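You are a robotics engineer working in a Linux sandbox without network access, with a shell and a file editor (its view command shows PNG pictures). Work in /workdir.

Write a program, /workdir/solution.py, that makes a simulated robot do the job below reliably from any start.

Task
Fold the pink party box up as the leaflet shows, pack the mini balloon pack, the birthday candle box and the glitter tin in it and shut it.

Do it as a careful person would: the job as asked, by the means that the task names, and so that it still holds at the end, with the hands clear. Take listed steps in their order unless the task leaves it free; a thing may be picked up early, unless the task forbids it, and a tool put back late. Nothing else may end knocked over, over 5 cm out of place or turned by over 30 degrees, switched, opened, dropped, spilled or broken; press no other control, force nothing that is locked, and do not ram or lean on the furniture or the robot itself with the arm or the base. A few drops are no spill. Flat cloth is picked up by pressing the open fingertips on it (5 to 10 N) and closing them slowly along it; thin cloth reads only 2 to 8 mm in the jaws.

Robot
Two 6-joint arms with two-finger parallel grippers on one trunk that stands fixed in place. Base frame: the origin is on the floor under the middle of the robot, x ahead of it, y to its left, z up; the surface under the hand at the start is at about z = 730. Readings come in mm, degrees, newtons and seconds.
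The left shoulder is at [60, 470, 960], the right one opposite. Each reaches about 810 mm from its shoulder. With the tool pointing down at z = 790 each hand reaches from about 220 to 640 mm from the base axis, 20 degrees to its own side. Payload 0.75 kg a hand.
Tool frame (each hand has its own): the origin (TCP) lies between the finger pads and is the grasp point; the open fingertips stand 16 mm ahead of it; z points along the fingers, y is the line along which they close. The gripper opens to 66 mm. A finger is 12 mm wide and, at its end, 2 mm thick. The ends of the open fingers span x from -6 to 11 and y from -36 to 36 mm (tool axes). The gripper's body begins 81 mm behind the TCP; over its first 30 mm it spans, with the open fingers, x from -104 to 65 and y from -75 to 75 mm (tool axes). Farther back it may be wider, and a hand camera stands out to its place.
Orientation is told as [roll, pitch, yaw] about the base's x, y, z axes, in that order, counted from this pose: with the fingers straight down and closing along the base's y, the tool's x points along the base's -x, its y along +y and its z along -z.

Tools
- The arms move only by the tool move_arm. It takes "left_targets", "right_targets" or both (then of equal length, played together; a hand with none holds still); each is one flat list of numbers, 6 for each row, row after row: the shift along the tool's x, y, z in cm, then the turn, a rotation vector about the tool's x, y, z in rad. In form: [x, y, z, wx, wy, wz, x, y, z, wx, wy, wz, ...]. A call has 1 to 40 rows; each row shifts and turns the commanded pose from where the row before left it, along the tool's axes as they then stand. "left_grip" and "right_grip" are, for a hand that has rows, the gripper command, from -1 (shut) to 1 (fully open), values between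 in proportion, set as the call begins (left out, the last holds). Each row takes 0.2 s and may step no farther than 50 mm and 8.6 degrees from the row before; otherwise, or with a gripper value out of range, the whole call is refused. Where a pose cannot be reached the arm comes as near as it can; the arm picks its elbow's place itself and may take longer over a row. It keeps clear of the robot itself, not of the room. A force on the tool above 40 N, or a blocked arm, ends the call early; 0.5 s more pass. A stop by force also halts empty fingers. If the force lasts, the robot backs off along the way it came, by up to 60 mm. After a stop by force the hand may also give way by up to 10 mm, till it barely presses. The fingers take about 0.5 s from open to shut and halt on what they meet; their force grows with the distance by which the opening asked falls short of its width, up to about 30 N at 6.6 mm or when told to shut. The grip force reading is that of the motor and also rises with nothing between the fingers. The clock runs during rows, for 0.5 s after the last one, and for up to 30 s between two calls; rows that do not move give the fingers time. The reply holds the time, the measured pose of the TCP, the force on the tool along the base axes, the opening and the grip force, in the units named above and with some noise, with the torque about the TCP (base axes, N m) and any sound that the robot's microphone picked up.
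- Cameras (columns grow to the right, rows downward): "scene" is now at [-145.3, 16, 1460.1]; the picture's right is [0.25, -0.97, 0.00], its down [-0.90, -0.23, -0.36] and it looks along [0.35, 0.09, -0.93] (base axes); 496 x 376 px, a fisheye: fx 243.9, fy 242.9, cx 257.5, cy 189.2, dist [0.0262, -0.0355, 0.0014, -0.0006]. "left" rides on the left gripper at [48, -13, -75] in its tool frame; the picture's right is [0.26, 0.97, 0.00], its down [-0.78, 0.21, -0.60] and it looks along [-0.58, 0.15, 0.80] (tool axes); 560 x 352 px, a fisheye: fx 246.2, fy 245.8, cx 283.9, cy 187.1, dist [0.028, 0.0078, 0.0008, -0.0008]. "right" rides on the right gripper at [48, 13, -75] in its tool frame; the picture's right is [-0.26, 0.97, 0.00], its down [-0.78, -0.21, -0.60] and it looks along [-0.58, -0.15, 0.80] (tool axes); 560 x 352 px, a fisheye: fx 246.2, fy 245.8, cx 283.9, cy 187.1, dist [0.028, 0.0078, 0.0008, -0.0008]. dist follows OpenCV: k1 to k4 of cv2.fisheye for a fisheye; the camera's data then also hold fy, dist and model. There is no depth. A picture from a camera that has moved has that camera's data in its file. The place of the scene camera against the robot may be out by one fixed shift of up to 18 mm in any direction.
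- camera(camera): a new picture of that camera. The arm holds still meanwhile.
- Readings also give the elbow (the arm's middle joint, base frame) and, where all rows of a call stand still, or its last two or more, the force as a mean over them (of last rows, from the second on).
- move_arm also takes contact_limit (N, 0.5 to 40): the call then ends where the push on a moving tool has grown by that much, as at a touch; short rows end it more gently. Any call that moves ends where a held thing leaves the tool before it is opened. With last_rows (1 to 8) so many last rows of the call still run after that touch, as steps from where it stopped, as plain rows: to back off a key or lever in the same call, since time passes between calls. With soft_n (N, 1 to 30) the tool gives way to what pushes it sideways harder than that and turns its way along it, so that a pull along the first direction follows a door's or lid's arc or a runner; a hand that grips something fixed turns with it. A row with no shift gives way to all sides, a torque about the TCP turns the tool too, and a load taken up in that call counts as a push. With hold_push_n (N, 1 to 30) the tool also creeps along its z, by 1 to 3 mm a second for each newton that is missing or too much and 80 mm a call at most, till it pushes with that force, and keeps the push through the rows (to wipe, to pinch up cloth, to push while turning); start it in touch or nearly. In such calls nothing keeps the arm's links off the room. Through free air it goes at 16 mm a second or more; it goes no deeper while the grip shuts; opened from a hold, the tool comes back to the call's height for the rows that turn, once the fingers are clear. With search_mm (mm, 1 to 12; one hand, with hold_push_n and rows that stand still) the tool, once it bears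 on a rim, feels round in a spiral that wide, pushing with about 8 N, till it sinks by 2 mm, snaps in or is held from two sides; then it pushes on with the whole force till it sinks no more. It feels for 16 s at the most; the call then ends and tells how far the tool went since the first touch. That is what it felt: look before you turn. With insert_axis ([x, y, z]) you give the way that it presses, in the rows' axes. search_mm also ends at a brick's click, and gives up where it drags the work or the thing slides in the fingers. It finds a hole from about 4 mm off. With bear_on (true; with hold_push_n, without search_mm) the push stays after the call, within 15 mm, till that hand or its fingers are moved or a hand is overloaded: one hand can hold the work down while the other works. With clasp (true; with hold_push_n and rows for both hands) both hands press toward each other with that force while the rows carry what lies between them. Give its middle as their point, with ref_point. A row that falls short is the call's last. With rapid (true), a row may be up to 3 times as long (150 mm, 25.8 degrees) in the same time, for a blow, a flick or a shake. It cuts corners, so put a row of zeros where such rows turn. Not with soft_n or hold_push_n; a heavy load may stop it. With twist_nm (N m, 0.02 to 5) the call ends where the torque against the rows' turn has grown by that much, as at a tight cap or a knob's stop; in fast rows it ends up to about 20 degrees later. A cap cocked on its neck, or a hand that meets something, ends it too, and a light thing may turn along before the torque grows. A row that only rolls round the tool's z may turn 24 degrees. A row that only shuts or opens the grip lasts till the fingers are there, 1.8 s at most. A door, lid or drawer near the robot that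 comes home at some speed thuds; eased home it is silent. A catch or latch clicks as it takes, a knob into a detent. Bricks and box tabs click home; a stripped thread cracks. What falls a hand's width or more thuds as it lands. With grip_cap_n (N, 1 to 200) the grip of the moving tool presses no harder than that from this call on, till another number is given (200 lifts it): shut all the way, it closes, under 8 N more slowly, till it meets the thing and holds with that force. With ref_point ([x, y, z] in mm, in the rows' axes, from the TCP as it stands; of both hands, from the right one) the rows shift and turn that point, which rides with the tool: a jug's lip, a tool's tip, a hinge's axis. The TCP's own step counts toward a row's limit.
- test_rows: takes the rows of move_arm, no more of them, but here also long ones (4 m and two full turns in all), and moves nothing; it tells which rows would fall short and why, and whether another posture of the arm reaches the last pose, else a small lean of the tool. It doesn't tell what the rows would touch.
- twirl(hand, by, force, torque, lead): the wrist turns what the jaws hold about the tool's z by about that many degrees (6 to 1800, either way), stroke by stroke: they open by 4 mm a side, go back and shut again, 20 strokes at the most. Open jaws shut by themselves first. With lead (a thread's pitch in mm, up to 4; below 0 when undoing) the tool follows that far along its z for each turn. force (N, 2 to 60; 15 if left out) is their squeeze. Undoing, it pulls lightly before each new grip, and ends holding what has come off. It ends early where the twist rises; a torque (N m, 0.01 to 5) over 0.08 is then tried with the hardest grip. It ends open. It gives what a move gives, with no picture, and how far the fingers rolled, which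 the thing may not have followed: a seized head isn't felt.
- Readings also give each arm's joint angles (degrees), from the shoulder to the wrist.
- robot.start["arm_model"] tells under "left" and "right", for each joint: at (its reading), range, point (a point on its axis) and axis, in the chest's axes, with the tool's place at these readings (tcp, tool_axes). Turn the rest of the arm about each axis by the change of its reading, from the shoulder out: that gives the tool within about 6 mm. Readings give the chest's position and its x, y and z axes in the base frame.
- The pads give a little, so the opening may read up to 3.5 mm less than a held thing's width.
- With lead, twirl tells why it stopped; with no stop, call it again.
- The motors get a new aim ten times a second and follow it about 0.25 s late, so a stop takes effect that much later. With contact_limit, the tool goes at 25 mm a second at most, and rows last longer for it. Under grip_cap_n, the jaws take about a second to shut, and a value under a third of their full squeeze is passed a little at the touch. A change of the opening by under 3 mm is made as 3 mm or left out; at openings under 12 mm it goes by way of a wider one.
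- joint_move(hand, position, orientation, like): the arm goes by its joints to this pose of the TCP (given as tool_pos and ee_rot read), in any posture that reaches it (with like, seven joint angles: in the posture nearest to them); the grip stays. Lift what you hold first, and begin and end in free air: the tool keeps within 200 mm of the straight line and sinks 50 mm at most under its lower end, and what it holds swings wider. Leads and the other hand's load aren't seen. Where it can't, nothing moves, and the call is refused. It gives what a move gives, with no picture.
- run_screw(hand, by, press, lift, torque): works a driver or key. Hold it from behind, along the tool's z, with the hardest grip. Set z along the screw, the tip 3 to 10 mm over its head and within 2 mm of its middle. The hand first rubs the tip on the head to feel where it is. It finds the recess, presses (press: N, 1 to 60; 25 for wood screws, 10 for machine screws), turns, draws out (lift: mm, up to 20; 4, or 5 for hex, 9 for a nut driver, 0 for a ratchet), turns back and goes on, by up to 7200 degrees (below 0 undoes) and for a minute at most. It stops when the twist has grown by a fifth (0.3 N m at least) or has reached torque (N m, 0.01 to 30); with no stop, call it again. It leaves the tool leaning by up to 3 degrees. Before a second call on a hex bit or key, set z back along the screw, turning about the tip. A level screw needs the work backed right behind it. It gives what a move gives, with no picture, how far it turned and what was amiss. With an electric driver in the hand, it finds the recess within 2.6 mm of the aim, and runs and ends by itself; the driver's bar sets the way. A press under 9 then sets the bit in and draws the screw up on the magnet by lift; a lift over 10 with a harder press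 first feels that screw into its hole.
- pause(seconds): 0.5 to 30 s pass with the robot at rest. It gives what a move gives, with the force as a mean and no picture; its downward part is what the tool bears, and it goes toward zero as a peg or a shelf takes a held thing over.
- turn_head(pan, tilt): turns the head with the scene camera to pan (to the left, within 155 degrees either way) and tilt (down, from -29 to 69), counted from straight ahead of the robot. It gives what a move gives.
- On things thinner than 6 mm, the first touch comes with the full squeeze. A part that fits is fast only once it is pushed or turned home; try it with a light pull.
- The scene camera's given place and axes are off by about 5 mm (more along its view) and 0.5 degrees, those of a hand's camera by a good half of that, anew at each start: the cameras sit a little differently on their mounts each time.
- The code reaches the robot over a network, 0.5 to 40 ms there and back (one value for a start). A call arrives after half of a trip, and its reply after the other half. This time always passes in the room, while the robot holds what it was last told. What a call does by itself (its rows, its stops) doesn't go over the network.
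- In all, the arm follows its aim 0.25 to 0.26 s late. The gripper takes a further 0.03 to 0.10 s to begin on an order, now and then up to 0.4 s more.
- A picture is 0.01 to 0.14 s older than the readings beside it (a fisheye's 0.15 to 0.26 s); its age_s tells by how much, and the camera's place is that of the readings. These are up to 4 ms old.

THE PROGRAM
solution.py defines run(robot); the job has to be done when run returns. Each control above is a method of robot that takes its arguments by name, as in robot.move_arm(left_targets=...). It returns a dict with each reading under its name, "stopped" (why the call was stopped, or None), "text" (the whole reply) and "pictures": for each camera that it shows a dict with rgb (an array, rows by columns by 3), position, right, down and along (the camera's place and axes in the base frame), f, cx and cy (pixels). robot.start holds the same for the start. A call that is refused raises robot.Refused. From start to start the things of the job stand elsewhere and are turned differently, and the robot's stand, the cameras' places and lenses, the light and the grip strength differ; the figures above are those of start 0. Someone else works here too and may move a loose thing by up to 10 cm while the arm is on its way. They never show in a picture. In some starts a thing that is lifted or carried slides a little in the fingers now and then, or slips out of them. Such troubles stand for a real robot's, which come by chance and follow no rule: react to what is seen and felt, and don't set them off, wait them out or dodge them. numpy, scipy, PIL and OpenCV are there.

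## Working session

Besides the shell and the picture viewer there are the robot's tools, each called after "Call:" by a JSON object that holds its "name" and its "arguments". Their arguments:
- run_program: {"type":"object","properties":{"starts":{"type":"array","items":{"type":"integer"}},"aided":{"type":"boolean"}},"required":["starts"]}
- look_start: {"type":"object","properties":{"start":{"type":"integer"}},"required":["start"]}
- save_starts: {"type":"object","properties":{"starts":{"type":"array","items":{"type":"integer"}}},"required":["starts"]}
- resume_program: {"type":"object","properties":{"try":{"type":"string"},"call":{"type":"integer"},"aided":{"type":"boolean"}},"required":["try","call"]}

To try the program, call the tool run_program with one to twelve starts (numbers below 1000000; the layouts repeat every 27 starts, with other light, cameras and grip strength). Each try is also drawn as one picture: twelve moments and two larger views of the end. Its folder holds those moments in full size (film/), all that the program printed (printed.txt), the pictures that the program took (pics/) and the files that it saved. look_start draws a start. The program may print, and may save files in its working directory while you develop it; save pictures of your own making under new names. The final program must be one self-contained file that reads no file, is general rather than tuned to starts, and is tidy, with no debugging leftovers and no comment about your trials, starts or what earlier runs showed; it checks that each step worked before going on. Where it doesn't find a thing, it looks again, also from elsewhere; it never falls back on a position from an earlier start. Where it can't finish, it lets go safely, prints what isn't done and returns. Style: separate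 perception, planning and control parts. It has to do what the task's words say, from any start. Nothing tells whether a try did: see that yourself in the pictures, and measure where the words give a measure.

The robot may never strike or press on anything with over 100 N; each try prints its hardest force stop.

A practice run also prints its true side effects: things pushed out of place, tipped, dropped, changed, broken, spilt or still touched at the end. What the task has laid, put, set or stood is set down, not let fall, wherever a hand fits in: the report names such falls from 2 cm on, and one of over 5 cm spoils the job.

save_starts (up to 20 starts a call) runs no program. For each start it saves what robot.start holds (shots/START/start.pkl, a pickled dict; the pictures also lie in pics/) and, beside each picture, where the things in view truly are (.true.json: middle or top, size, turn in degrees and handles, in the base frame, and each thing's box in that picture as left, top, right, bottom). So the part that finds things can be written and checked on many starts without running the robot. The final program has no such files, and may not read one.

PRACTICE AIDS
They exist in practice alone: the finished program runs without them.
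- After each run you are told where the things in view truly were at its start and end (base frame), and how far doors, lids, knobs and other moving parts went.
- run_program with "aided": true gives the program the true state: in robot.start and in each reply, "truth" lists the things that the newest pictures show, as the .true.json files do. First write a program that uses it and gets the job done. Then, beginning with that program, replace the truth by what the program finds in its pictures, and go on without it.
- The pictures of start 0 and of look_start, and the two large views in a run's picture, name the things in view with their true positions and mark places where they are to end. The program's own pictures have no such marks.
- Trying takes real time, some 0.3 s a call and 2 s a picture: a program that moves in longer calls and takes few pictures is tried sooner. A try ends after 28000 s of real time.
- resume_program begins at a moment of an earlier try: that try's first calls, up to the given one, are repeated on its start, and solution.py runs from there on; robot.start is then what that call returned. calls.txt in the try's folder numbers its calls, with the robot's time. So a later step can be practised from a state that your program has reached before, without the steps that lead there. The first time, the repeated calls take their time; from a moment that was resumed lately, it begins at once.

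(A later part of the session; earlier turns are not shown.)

```bash
cd /workdir && wc -l src/*.py && cat dev/sum.sh
```

```text
   92 src/box.py
  268 src/control.py
   93 src/geom.py
   83 src/kinematics.py
  241 src/plan.py
  111 src/room.py
  322 src/sight.py
  575 src/steps.py
   96 src/watch.py
 1881 total
#!/bin/bash
# sum.sh RUN : the notable lines of all traces of a run
for d in /workdir/runs/$1*; do echo "-- $(basename $d) $(tail -1 $d/trace.txt | cut -c1-30)"; grep -E "STOP|HEARD|CLEAR s|CLEAR t|OUT|SURVEY" $d/trace.txt | sed 's/STOP stopped in row/STOP/' | cut -c1-${2:-170}; done
```

```bash
cd /workdir && cat src/steps.py
```

```text
from watch import *

# ---------------------------------------------------------------------------
# The job, step by step
# ---------------------------------------------------------------------------

WORKPLACE = np.array([350.0, 158.0, 0.0])
PACKING_PLACE = np.array([338.0, 120.0, 43.0])
CLOSING_PLACE = np.array([315.0, 105.0, 0.0])
SETTING_TIME = 8.0
TABLE_FRICTION = 0.45
DRAG_PRESS = 14.0


def side_creases(side):
    return [f"{SIDE_NAME[side]} {part}" for part in ("outer wall", "wall top", "inner wall")]


def ears_of(side):
    return [f"{SIDE_NAME[side]} {end} ear" for end in ("front", "back")]


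class Job(Lookout):

    def __init__(self, robot):
        super().__init__(robot)
        self.first_place = None
        self.packed = []

    def approach(self, arm, plan, gap, lifted=False):
        """Takes the hand to the pose that `plan` gives for the box, and on if the box then shows elsewhere."""
        for _ in range(3):
            target = plan(self.box)
            self.swing(arm, target, gap=gap, grip_cap_n=200)
            self.look(arm, lifted=lifted)
            if gap_between(plan(self.box), target)[0] < 14:
                return
        raise Trouble("the box does not stay in its place")

    def pinch(self, arm):
        self.grip(arm, 0, still=3, grip_cap_n=200)
        self.check_hold(arm)

    @staticmethod
    def check_hold(arm, least=0.5):
        if arm.gap < least:
            raise Trouble(f"the {arm.side} hand does not hold the card")

    def check_fold(self, name, least):
        if self.box.angles[name] < least:
            raise Trouble(f"the {name} stands at only {self.box.angles[name]:.0f} degrees")

    # The front wall and the back wall

    def drag_blank(self):
        """Slides the blank under both fingertips to where the left hand can work on its front wall."""
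        arm, goal = self.left, np.array([np.clip(self.first_place[0] - 35, 364, 415), 220])
        for _ in range(4):
            if (np.abs(self.box.place[:2] - goal) < [14, 16]).all():
                return
            self.approach(arm, lambda box: raised(drag_stance(box), 70), OPENING)
            self.press(arm, drag_stance(self.box), DRAG_PRESS)
            way, start = np.array([*(goal - self.box.place[:2]), 0]), arm.hand
            arm.push = arm.push + DRAG_PRESS * TABLE_FRICTION * unit(way)
            self.move(arm, [pose(way + 4 * unit(way)) @ arm.goal], speed=60)
            self.box = Box(*(self.box.place + (arm.hand - start)[:3, 3] * [1, 1, 0]), self.box.angles)
            arm.push = -DRAG_PRESS * Z
            self.move(arm, [arm.hand])
            self.let_up(arm, [raised(arm.goal, 12), raised(arm.goal, 70)])
            self.look(arm)

    def lever_front_wall(self):
        """The jaws squeeze between the wall's edge and the card inside its crease, and the hand rolls."""
        arm, name = self.left, "front wall"
        panel, start = PANELS[name], np.radians(self.box.angles[name])
        self.approach(arm, lambda box: raised(lever_stance(box)[0], 45 + panel.length * np.sin(start)), OPENING)
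        stance, inset, span = lever_stance(self.box)
        out, axis = self.box.frame[:3, :3] @ panel.out, self.box.frame[:3, :3] @ panel.axis
        inner, fresh = -np.sign(stance[:3, 1] @ out), start < 0.15
        top = 55 if fresh else 52
        self.move(arm, [raised(stance, 30 + panel.length * np.sin(start))])
        self.press(arm, stance, 20)
        arm.rest_on(inner)
        self.move(arm, [pose(out * ((65.3 - span) / 2 + 1)) @ arm.goal], gap=0, grip_cap_n=13, still=6)
        hand, tip = arm.rest_on(inner)

        def at(roll):
            shift = inner * inset * (np.cos(start) - np.cos(start + np.radians(1.15 * roll))) / 2
            return hinge(tip, axis, roll) @ hand @ pose([0, shift, 0])
        if fresh:
            self.move(arm, [at(1.1)], still=1)
        self.move(arm, [at(r) for r in np.linspace(0, top, 11)[1:]], spin=40, still=2 if fresh else 18, grip_cap_n=10)
        if arm.gap > 35:
            rest = 0.6 * (np.degrees(start) + 1.15 * top) - 8
            self.roll_back(arm, inner, axis, 2, 4)
            self.roll_back(arm, inner, axis, top - 28, 7)
            self.let_up(arm, [raised(arm.hand, 15), raised(arm.hand, 55)])
        else:
            rest = 76
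            self.roll_back(arm, inner, axis, top + 6)
            self.let_go(arm, 40, 80)
        self.move(arm, [raised(stance, 100)], gap=OPENING)
        self.look(arm, expected={name: rest})

    def roll_back(self, arm, finger, axis, angle, widen=0):
        """The hand rolls back on one fingertip: lifted at a flat angle, that would take the card along."""
        hand, tip = arm.rest_on(finger)
        wider, arm.push = hand @ pose([0, -finger * widen / 2, 0]), -11 * Z
        grip = dict(gap=arm.gap + widen, grip_cap_n=200) if widen else {}
        self.move(arm, [hinge(tip, axis, -a) @ wider for a in np.linspace(0, angle, 2 + angle // 7)], spin=40, **grip)

    def raise_front_wall(self):
        """Pinches the wall, turns the blank straight and folds the wall far over. Keeps hold of it."""
        arm = self.left
        overhang = max(0, PANELS["front wall"].length * np.cos(np.radians(self.box.angles["front wall"])) - 24)
        self.approach(arm, lambda box: raised(pose(-overhang * box.frame[:3, 0]) @ wall_grip(box, 85), 70), OPENING)
        grip = wall_grip(self.box, 85)
        wide = pose(-overhang * self.box.frame[:3, 0]) @ grip
        self.move(arm, [raised(wide, 40), raised(wide, -1), raised(grip, -1)])
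        self.move(arm, [grip], gap=0, grip_cap_n=200, still=3)
        self.check_hold(arm)
        self.tow(arm, (360, 210, 0))
        self.move(arm, [wall_grip(self.box, a) for a in np.linspace(85, 141, 8)[1:]], spin=25)
        self.wait(SETTING_TIME)
        self.move(arm, [wall_grip(self.box, a) for a in np.linspace(141, 85, 8)[1:]], spin=25)
        self.box = self.box.folded({"front wall": 85})

    def hand_over(self):
        """The left hand lifts the front of the blank and the right one takes it by its right flap."""
        left, right, start, angles = self.left, self.right, self.box.place, self.box.angles

        def lifted(f):
            place = start + (np.array([340, 150, 0]) - start) * np.clip(1.4 * f - 0.4, 0, 1)
            return Box(*place, angles, pitched(255, -30 * min(1, 1.5 * f)))
        self.move(left, [wall_grip(lifted(f), 85) for f in np.linspace(0, 1, 9)[1:]], speed=70, spin=20)
        self.box = lifted(1)
        self.check_hold(left)
        self.approach(right, lambda box: backed(flap_grip(box, RIGHT, 132), 110), 56, lifted=True)
        self.move(right, [flap_grip(self.box, RIGHT, 132)])
        self.pinch(right)
        self.let_go(left, 40, 110)
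        self.box = self.box.folded({"front wall": 82})

    def hold_out(self, place, tilt):
        """The right hand carries the blank to that pose; it rolls a little, since the blank droops."""
        hold = flap_grip(Box(*place, tilt=tilt), RIGHT, 132)
        self.box = Box(*place, self.box.angles, tilt)
        self.move(self.right, [hinge(hold[:3, 3], self.box.frame[:3, 0], 4.5) @ hold], spin=25)
        self.check_hold(self.right)

    def crease_flap(self, side):
        """Bends a side flap up at the first crease of the wall's top, which then gives way before the second."""
        arm, grip = self.arm_at(side), flap_grip(self.box, side, 141)
        self.move(arm, [grip])
        self.pinch(arm)
        bent = [hinge(apply(grip, 3 * Z), side * self.box.frame[:3, 0], a) @ grip for a in np.linspace(0, 104, 12)]
        self.move(arm, bent[1:], spin=35, speed=150)
        self.move(arm, bent[-2:4:-1], spin=35)
        self.let_go(arm, 40)
        self.box = self.box.folded({SIDE_NAME[side] + " wall top": 46})

    def crease_left_flap(self):
        self.hold_out((350, 25, 0), pitched(-5, 5, 165))
        self.approach(self.left, lambda box: backed(flap_grip(box, LEFT, 141), 90), 60, lifted=True)
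        self.crease_flap(LEFT)

    def take_back_wall(self):
        """The right hand holds the blank out and the left one takes it by its back wall."""
        left, place, tilt = self.left, (330, 60, 22), pitched(-5, 22, 190)
        self.swing(left, raised(backed(back_grip(Box(*place, tilt=tilt)), 130), 30), gap=56)
        self.hold_out(place, tilt)
        self.approach(left, lambda box: backed(back_grip(box), 90), 56, lifted=True)
        self.move(left, [back_grip(self.box)])
        self.pinch(left)

    def crease_right_flap(self):
        self.grip(self.right, 20)
        self.crease_flap(RIGHT)
        self.park(self.right)
        self.check_hold(self.left)

    def raise_back_wall(self):
        """Sets the blank down by its back wall and folds that far over."""
        arm, landing, folding = self.left, np.array([335.0, 170, 18]), np.array([362.0, 205, 6])

        def at(angle, place, height=1.0):
            return raised(back_grip(Box(*place, {"back wall": angle})), height)
        self.move(arm, [at(36, landing - [18, 0, 0], 62)], speed=90)
        self.move(arm, [at(38, landing - [5, 0, 0], 30), at(44, landing, 3)], speed=50)
        self.box = Box(*landing, self.box.angles)
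        self.move(arm, [at(a, landing + (folding - landing) * min(1, (a - 44) / 60))
                        for a in np.linspace(44, 138, 16)[1:]], spin=25)
        self.wait(SETTING_TIME)
        self.move(arm, [at(a, folding) for a in np.linspace(138, 86, 8)[1:]], spin=25)
        self.move(arm, [at(84, WORKPLACE)], speed=70)
        self.let_go(arm, 40)
        self.box = Box(*WORKPLACE, {"front wall": 80})
        self.look(arm, expected={"back wall": 78, "left wall top": 46, "right wall top": 46})

    def raise_long_walls(self):
        if self.box.angles["back wall"] < 60:
            self.drag_blank()
            for _ in range(5):
                if self.box.angles["front wall"] < 50:
                    self.lever_front_wall()
            self.check_fold("front wall", 45)
            self.raise_front_wall()
            self.hand_over()
            if self.box.angles["left wall top"] < 20:
                self.crease_left_flap()
            self.take_back_wall()
            self.crease_right_flap()
            self.raise_back_wall()
        self.check_fold("front wall", 65)
        self.check_fold("back wall", 65)

    # The ears

    def hold(self, side):
        """That side's hand holds the blank down on the table."""
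        arm = self.arm_at(side)
        self.approach(arm, lambda box: backed(hold_down(box, side), 90), 60)
        self.press(arm, hold_down(self.box, side), 20)

    def fold_ear(self, side, end):
        arm, name = self.arm_at(side), f"{SIDE_NAME[side]} {end} ear"
        first = min(self.box.angles[name], 60)

        def start(box):
            return ear_push(box, side, end, first, away=EAR_GAP[end] / 2 - 3)
        self.approach(arm, lambda box: pose(side * 42 * box.frame[:3, 1] + 26 * Z) @ start(box), EAR_GAP[end])
        self.move(arm, [start(self.box)])
        self.move(arm, [ear_push(self.box, side, end, a) for a in np.linspace(first, 143, 16)[1:]], speed=60)
        self.wait(SETTING_TIME)
        path = [ear_push(self.box, side, end, a, away=1) for a in np.linspace(143, 72, 6)[1:]]
        self.move(arm, path + [raised(path[-1], 60)], speed=80)
        self.look(arm, expected={name: 84})
        self.check_fold(name, 60)

    def fold_ears(self):
        for side, ends in ((RIGHT, ("back", "front")), (LEFT, ("front", "back"))):
            ends = [end for end in ends if self.box.angles[f"{SIDE_NAME[side]} {end} ear"] < 60]
            if ends:
                self.hold(-side)
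                for end in ends:
                    self.fold_ear(side, end)
                if side == RIGHT:
                    self.release(self.left)

    # The side walls

    def tow(self, arm, place):
        """Slides the box by the wall that the hand holds."""
        grip = inverse(self.box.frame) @ arm.goal
        self.move(arm, [Box(*on).frame @ grip for on in np.linspace(self.box.place, place, 4)[1:]], speed=70)
        self.box = Box(*place, self.box.angles)

    def shift_box(self, place):
        """The left hand takes the box by its finished left wall and slides it. Keeps hold of it."""
        arm = self.left
        self.approach(arm, lambda box: raised(wall_pinch(box, LEFT), 60), 36)
        self.move(arm, [raised(wall_pinch(self.box, LEFT), 40), wall_pinch(self.box, LEFT)])
        self.pinch(arm)
        self.tow(arm, place)

    def raise_side(self, side, slide=0.0):
        """Takes the side flap by its inner wall and draws the outer wall up, while the other hand slides the box."""
        arm, names = self.arm_at(side), side_creases(side)
        first, last = ((0, 88), (84, 28)) if side == LEFT else ((0, 60), (76, 20))

        def start(box):
            grip, edge = side_grip(box, side, *first), apply(box.frames()[names[2]], [-14, side * 197, CARD / 2])
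            return pose(edge - apply(grip, -20 * Z)) @ grip
        self.approach(arm, lambda box: backed(start(box), 60), 40)
        box = self.box
        self.move(arm, [start(box), side_grip(box, side, *first)], speed=70)
        self.pinch(arm)
        shift = slide * box.frame[:3, 1]
        way = [pose(t * shift) @ side_grip(box, side, *(np.array(first) + t * np.subtract(last, first)))
               for t in np.linspace(0, 1, 10)[1:]]
        self.move(arm, way, speed=60, partner=pose(shift) @ self.other(arm).goal if slide else None)
        box = self.box = Box(*(box.place + shift), box.angles)
        self.wait(SETTING_TIME / 2)
        self.move(arm, [side_grip(box, side, 62, 32), side_grip(box, side, 48, 36)], speed=60)
        self.let_go(arm, 30, 45)
        self.box = box.folded({names[1]: 38})
        self.look(arm, expected={names[0]: 42})
        self.check_fold(names[0], 20)

    def hold_ridge(self, side, lean=18):
        """That side's hand holds the box down by its finished wall."""
        arm = self.arm_at(side)
        self.approach(arm, lambda box: backed(ridge_hold(box, side, lean), 50), 50)
        self.press(arm, ridge_hold(self.box, side, lean), 16)

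    def draw_ears(self, side):
        """Two fingers bear on the ears' top edges and draw them together, which holds both long walls upright."""
        arm = self.arm_at(side)
        self.approach(arm, lambda box: raised(backed(ear_draw(box, side, 0)[0], 50), 30), ear_draw(self.box, side, 0)[1])
        stance, gap = ear_draw(self.box, side, 0)
        self.move(arm, [raised(stance, 14)], gap=gap)
        self.press(arm, stance, 6)
        for part in (0.33, 0.67, 1):
            stance, gap = ear_draw(self.box, side, part)
            arm.push = -(6 + 6 * part) * Z
            self.move(arm, [stance])
            self.grip(arm, gap, still=1)
        self.box = self.box.folded({"front wall": 88, "back wall": 88})

    def roll_side(self, side):
        """Pushes the flap over the ears, then squeezes it till its tab locks. Ends with the open jaws astride the wall."""
        arm, names = self.arm_at(side), side_creases(side)
        self.look(arm)
        box = self.box
        sweep = flap_sweep(box, side, OPENING)
        self.move(arm, sweep[:2], gap=OPENING)
        self.move(arm, sweep[2:] + [roll_push(box, side, (89, 94, 20), 42, OPENING)], speed=60)
        if (arm.hand - arm.goal)[2, 3] > 9:
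            raise Trouble(f"the {names[2]} does not give way")
        for fold in (128, 141, 152):
            gap = 10 + 44 * np.sin(np.radians(fold))
            self.move(arm, [roll_push(box, side, (90, 96, fold - 96), 44, gap, -4)], gap=gap)
        self.heard = ""
        self.move(arm, [wall_squeeze(box, side, 18, 26, -5)], gap=0, still=3, grip_cap_n=20)
        self.check_hold(arm, 5)
        if arm.gap > 11:
            self.move(arm, [wall_squeeze(box, side, 18, gap, lean) for gap, lean in ((21, 2), (14, 8))], spin=12, still=2)
        self.lock_tab(side)
        self.box = box.folded(dict(zip(names + ears_of(side), (90, 83, 97, 90, 90))))

    def lock_tab(self, side):
        """Rolling the shut jaws inward draws the inner wall down along the outer one, till the tab clicks."""
        arm, box = self.arm_at(side), self.box
        for height in (18, 14, 11, 10, 10, 10):
            self.move(arm, [wall_squeeze(box, side, height, 9.5, -9)], spin=12, still=1, grip_cap_n=20)
            if "click" in self.heard:
                break
            self.move(arm, [wall_squeeze(box, side, height - 7, 9.5, -6)], speed=10, still=1, grip_cap_n=12)
            if "click" in self.heard:
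                break
            self.move(arm, [wall_squeeze(box, side, height - 4, 9.5, 5)], spin=15, grip_cap_n=5)
        else:
            raise Trouble(f"the {SIDE_NAME[side]} tab does not lock")
        self.wait(SETTING_TIME / 2)
        self.move(arm, [arm.goal, wall_squeeze(box, side, 26, 9.5, 0)], gap=26, spin=15, speed=25, grip_cap_n=200)

    def close_left_side(self):
        """Ends with the left hand holding the finished wall."""
        right = self.right
        if self.box.angles["left outer wall"] < 20:
            if not right.push.any():
                self.hold(RIGHT)
            self.raise_side(LEFT)
            self.release(right)
        else:
            self.approach(self.left, lambda box: flap_watch(box, LEFT), OPENING)
        self.draw_ears(RIGHT)
        self.roll_side(LEFT)
        self.pinch(self.left)
        self.let_up(right, [raised(right.hand, 12), raised(backed(right.hand, 60), 40)], gap=30)
        self.look(right, expected={name: 80 for name in ears_of(RIGHT)})

    def close_right_side(self):
        left, right = self.left, self.right
        if self.box.angles["right outer wall"] < 20:
            if left.gap > 12:
                self.shift_box(WORKPLACE)
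            for end in ("back", "front"):
                if self.box.angles[f"right {end} ear"] < 73:
                    self.fold_ear(RIGHT, end)
            self.tow(left, (318, 185, 0))
            self.raise_side(RIGHT, -80)
            self.let_go(left, 36, 70)
        else:
            self.move_box(CLOSING_PLACE)
            self.approach(right, lambda box: flap_watch(box, RIGHT), OPENING)
        self.hold_ridge(LEFT)
        self.roll_side(RIGHT)
        self.let_go(right, 28, 70)
        self.release(left)
        self.park(right)

    # The goods

    def pick_up(self, name, spot):
        """Takes one of the goods. Returns the hand's poses where it was taken and for setting it down on the spot."""
        arm, (_, width, height) = self.right, GOODS[name]
        frame = self.find(name)
        for _ in range(5):
            hover = raised(plan_grasp(arm, name, frame, spot)[0], 70)
            self.swing(arm, hover, gap=OPENING)
            seen = self.locate(name, [self.view(arm)], apply(frame, height * Z), 120)
            frame = self.find(name) if seen is None else seen
            pick, place = plan_grasp(arm, name, frame, spot)
            if seen is not None and (np.array(gap_between(raised(pick, 70), hover)) < [12, 25]).all():
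                break
        else:
            raise Trouble(f"the {name} does not stay in its place")
        self.glide(arm, raised(pick, 20), gap=min(OPENING, width + 22))
        self.lower(arm, pick, speed=40)
        self.grip(arm, 0, still=5, grip_cap_n=14)
        self.move(arm, [raised(pick, 80)])
        arm.carried = apply(inverse(pick) @ frame, goods_rim(name))
        return pick, place

    def check_carried(self, name):
        if abs(self.right.gap - GOODS[name][1]) > 8:
            raise Trouble(f"the {name} is not in the hand")

    def pack(self, name):
        arm, level = self.right, CARD + sum(GOODS[other][2] for other in self.packed)
        spot = pose([5, 0, level])
        pick, place = self.pick_up(name, self.box.frame @ spot)
        place = inverse(self.box.frame) @ place
        self.check_carried(name)
        self.approach(arm, lambda box: raised(box.frame @ place, 90 - level), None)
        self.check_carried(name)
        place = self.box.frame @ place
        self.glide(arm, raised(place, 60 - level))
        self.lower(arm, raised(place, 0.5), speed=50)
        self.grip(arm, GOODS[name][1] + 9, still=2, grip_cap_n=200)
        arm.carried = NOTHING
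        self.move(arm, [raised(place, 85 - level), raised(place, 120 - level)], gap=None)
        if spot_goods([self.view(arm)], name, apply(self.box.frame @ spot, GOODS[name][2] * Z), 30) is None:
            raise Trouble(f"the {name} is not in the box")
        self.packed.append(name)

    def move_box(self, place):
        if (np.abs(self.box.place - place) > [12, 12, 6]).any():
            self.shift_box(place)
            self.let_go(self.left, 30, 60)

    def pack_goods(self):
        self.move_box(PACKING_PLACE)
        self.park(self.left)
        for name in GOODS:
            if name not in self.packed:
                self.pack(name)
        self.park(self.right)

    # The lid

    def bend_flap(self, name, side, top, slope):
        """Pinches a flap of the lid by its corner and turns it about its crease."""
        arm, first = self.arm_at(side), self.box.angles[name]
        self.approach(arm, lambda box: backed(corner_grip(box, name, side, first, slope), 55), 30)
        box, rest = self.box, 0.59 * top - 8
        self.move(arm, [corner_grip(box, name, side, first, slope)], speed=70)
        self.pinch(arm)
        self.move(arm, [corner_grip(box, name, side, a, slope) for a in np.linspace(first, top, 9)[1:]], spin=30, still=5)
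        self.move(arm, [corner_grip(box, name, side, a, slope) for a in np.linspace(top, rest, 5)[1:]], spin=40)
        self.let_go(arm, 20, 45)
        self.look(arm, expected={name: rest})
        self.check_fold(name, 18)

    def crimp_flap(self, name, side, top, slope):
        """Folds a bent flap nearly flat on the lid, so that it springs back to a little over square."""
        arm, box = self.arm_at(side), self.box
        start = box.angles[name] - 8
        self.swing(arm, backed(crimp_grip(box, name, side, start, 38, slope), 40), gap=38)
        self.move(arm, [crimp_grip(box, name, side, a, 38, slope) for a in np.linspace(start, 128, 8)], speed=50)
        for angle in (145, top):
            gap = 1.5 + 34 * np.sin(np.radians(angle))
            self.move(arm, [crimp_grip(box, name, side, angle, gap, slope)], gap=gap, still=2, grip_cap_n=15)
        self.wait(SETTING_TIME)
        self.move(arm, [crimp_grip(box, name, side, 135, 40, slope)], gap=40, grip_cap_n=200)
        path = [crimp_grip(box, name, side, a, 40, slope) for a in (115, 95)]
        self.move(arm, path + [backed(path[-1], 50)])
        self.look(arm, expected={name: 0.63 * (top - 7.6)})
        self.check_fold(name, 80)

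    def fold_wing(self, side, bend_slope, crimp_slope):
        name = SIDE_NAME[side] + " lid wing"
        if self.box.angles[name] < 18:
            self.bend_flap(name, side, 75, bend_slope)
        if self.box.angles[name] < 80:
            self.crimp_flap(name, side, 160, crimp_slope)

    def fold_lid_flaps(self):
        self.move_box(CLOSING_PLACE)
        if self.box.angles["right lid wing"] < 80:
            self.hold_ridge(LEFT, 35)
            if self.box.angles["tuck flap"] < 18:
                self.bend_flap("tuck flap", RIGHT, 88, 16)
            self.fold_wing(RIGHT, 32, 70)
            self.release(self.left)
        self.hold_ridge(RIGHT, 35)
        self.fold_wing(LEFT, 26, 66)

    def shut_lid(self):
        """One finger pushes the lid down while the other holds the tuck flap in, till that is behind the front wall."""
        arm = self.left
        if not self.right.push.any():
            self.move_box(CLOSING_PLACE)
            self.hold_ridge(RIGHT, 35)
        span = np.linalg.norm(np.subtract(*lid_span(self.box, 0, TUCKED)))

        def start(box):
            return lid_hand(box, box.angles["lid"], box.angles["tuck flap"] - 10, span, -1)
        self.approach(arm, lambda box: raised(start(box), 50), span)
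        box = self.box
        self.move(arm, [start(box)], speed=60)
        states = [*np.linspace((box.angles["lid"], box.angles["tuck flap"] - 10), (6, 80), 5)[1:], (10, 95), (16, 109)]
        states += [(lid, TUCKED) for lid in (24, 34, 44, 50, 57, 63, 70)]
        self.move(arm, [lid_hand(box, *state, span, -1) for state in states], speed=50)
        self.move(arm, [lid_hand(box, 74, TUCKED, 50, 1)], gap=50)
        self.move(arm, [lid_hand(box, 77, TUCKED, OPENING, 1)], gap=OPENING)
        self.move(arm, [lid_hand(box, a, TUCKED, OPENING, 1) for a in (83, 90)], speed=30)
        arm.push = -8 * Z
        self.grip(arm, OPENING)
        self.wait(SETTING_TIME)
        self.let_up(arm, [raised(arm.goal, 15), raised(arm.goal, 80)], speed=40)
        self.release(self.right)
        self.box = box.folded({"tuck flap": 89})
        self.look(self.left, self.right, expected={"lid": 90})
        self.check_fold("lid", 82)

    # The whole

    def get_ready(self):
        self.calibrate()
        self.first_place = self.box.place

    def clear_hands(self):
        """Opens both hands and takes them out of the way, first the one that has more room."""
        arms = sorted((self.left, self.right), key=lambda arm: -way_out(arm, self.other(arm), self.box)[0])
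        for action in (self.back_out, self.park):
            for arm in arms:
                try:
                    action(arm)
                except (Trouble, self.robot.Refused) as trouble:
                    print(f"The {arm.side} hand is hindered: {trouble}")

    def back_out(self, arm):
        out = way_out(arm, self.other(arm), self.box)[1]
        arm.aim, arm.trim[:] = arm.joints.copy(), 0
        self.let_up(arm, [blend(arm.hand, out, 0.06)])
        self.move(arm, [arm.goal, arm.goal, out], gap=arm.gap + 16, grip_cap_n=200)

    def stages(self):
        """What each stage is called, what does it and which creases it works on."""
        return [("finding the blank", self.get_ready, []),
                ("raising the front and back walls", self.raise_long_walls, ["back wall", "front wall", "left wall top"]),
                ("folding in the ears", self.fold_ears, ears_of(LEFT) + ears_of(RIGHT)),
                ("rolling the left wall", self.close_left_side, side_creases(LEFT)),
                ("rolling the right wall", self.close_right_side, side_creases(RIGHT) + ears_of(RIGHT)),
                ("packing the goods", self.pack_goods, []),
                ("folding the lid's flaps", self.fold_lid_flaps, ["tuck flap", "left lid wing", "right lid wing"]),
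                ("shutting the lid", self.shut_lid, ["lid", "tuck flap"])]

    def attempt(self, what, stage, creases, tries=3):
        for again in range(tries):
            try:
                if again:
                    self.survey(creases)
                stage()
                return True
            except (Trouble, self.robot.Refused) as trouble:
                print(f"Trouble in {what}: {trouble}")
                self.clear_hands()
        return False

    def run(self):
        stages = self.stages()
        while stages and self.attempt(*stages[0]):
            stages.pop(0)
        if stages:
            print("Not done: " + ", ".join(stage[0] for stage in stages) + ".")
        else:
            self.clear_hands()
            print("The box is folded, packed and shut.")


def run(robot):
    Job(robot).run()
```

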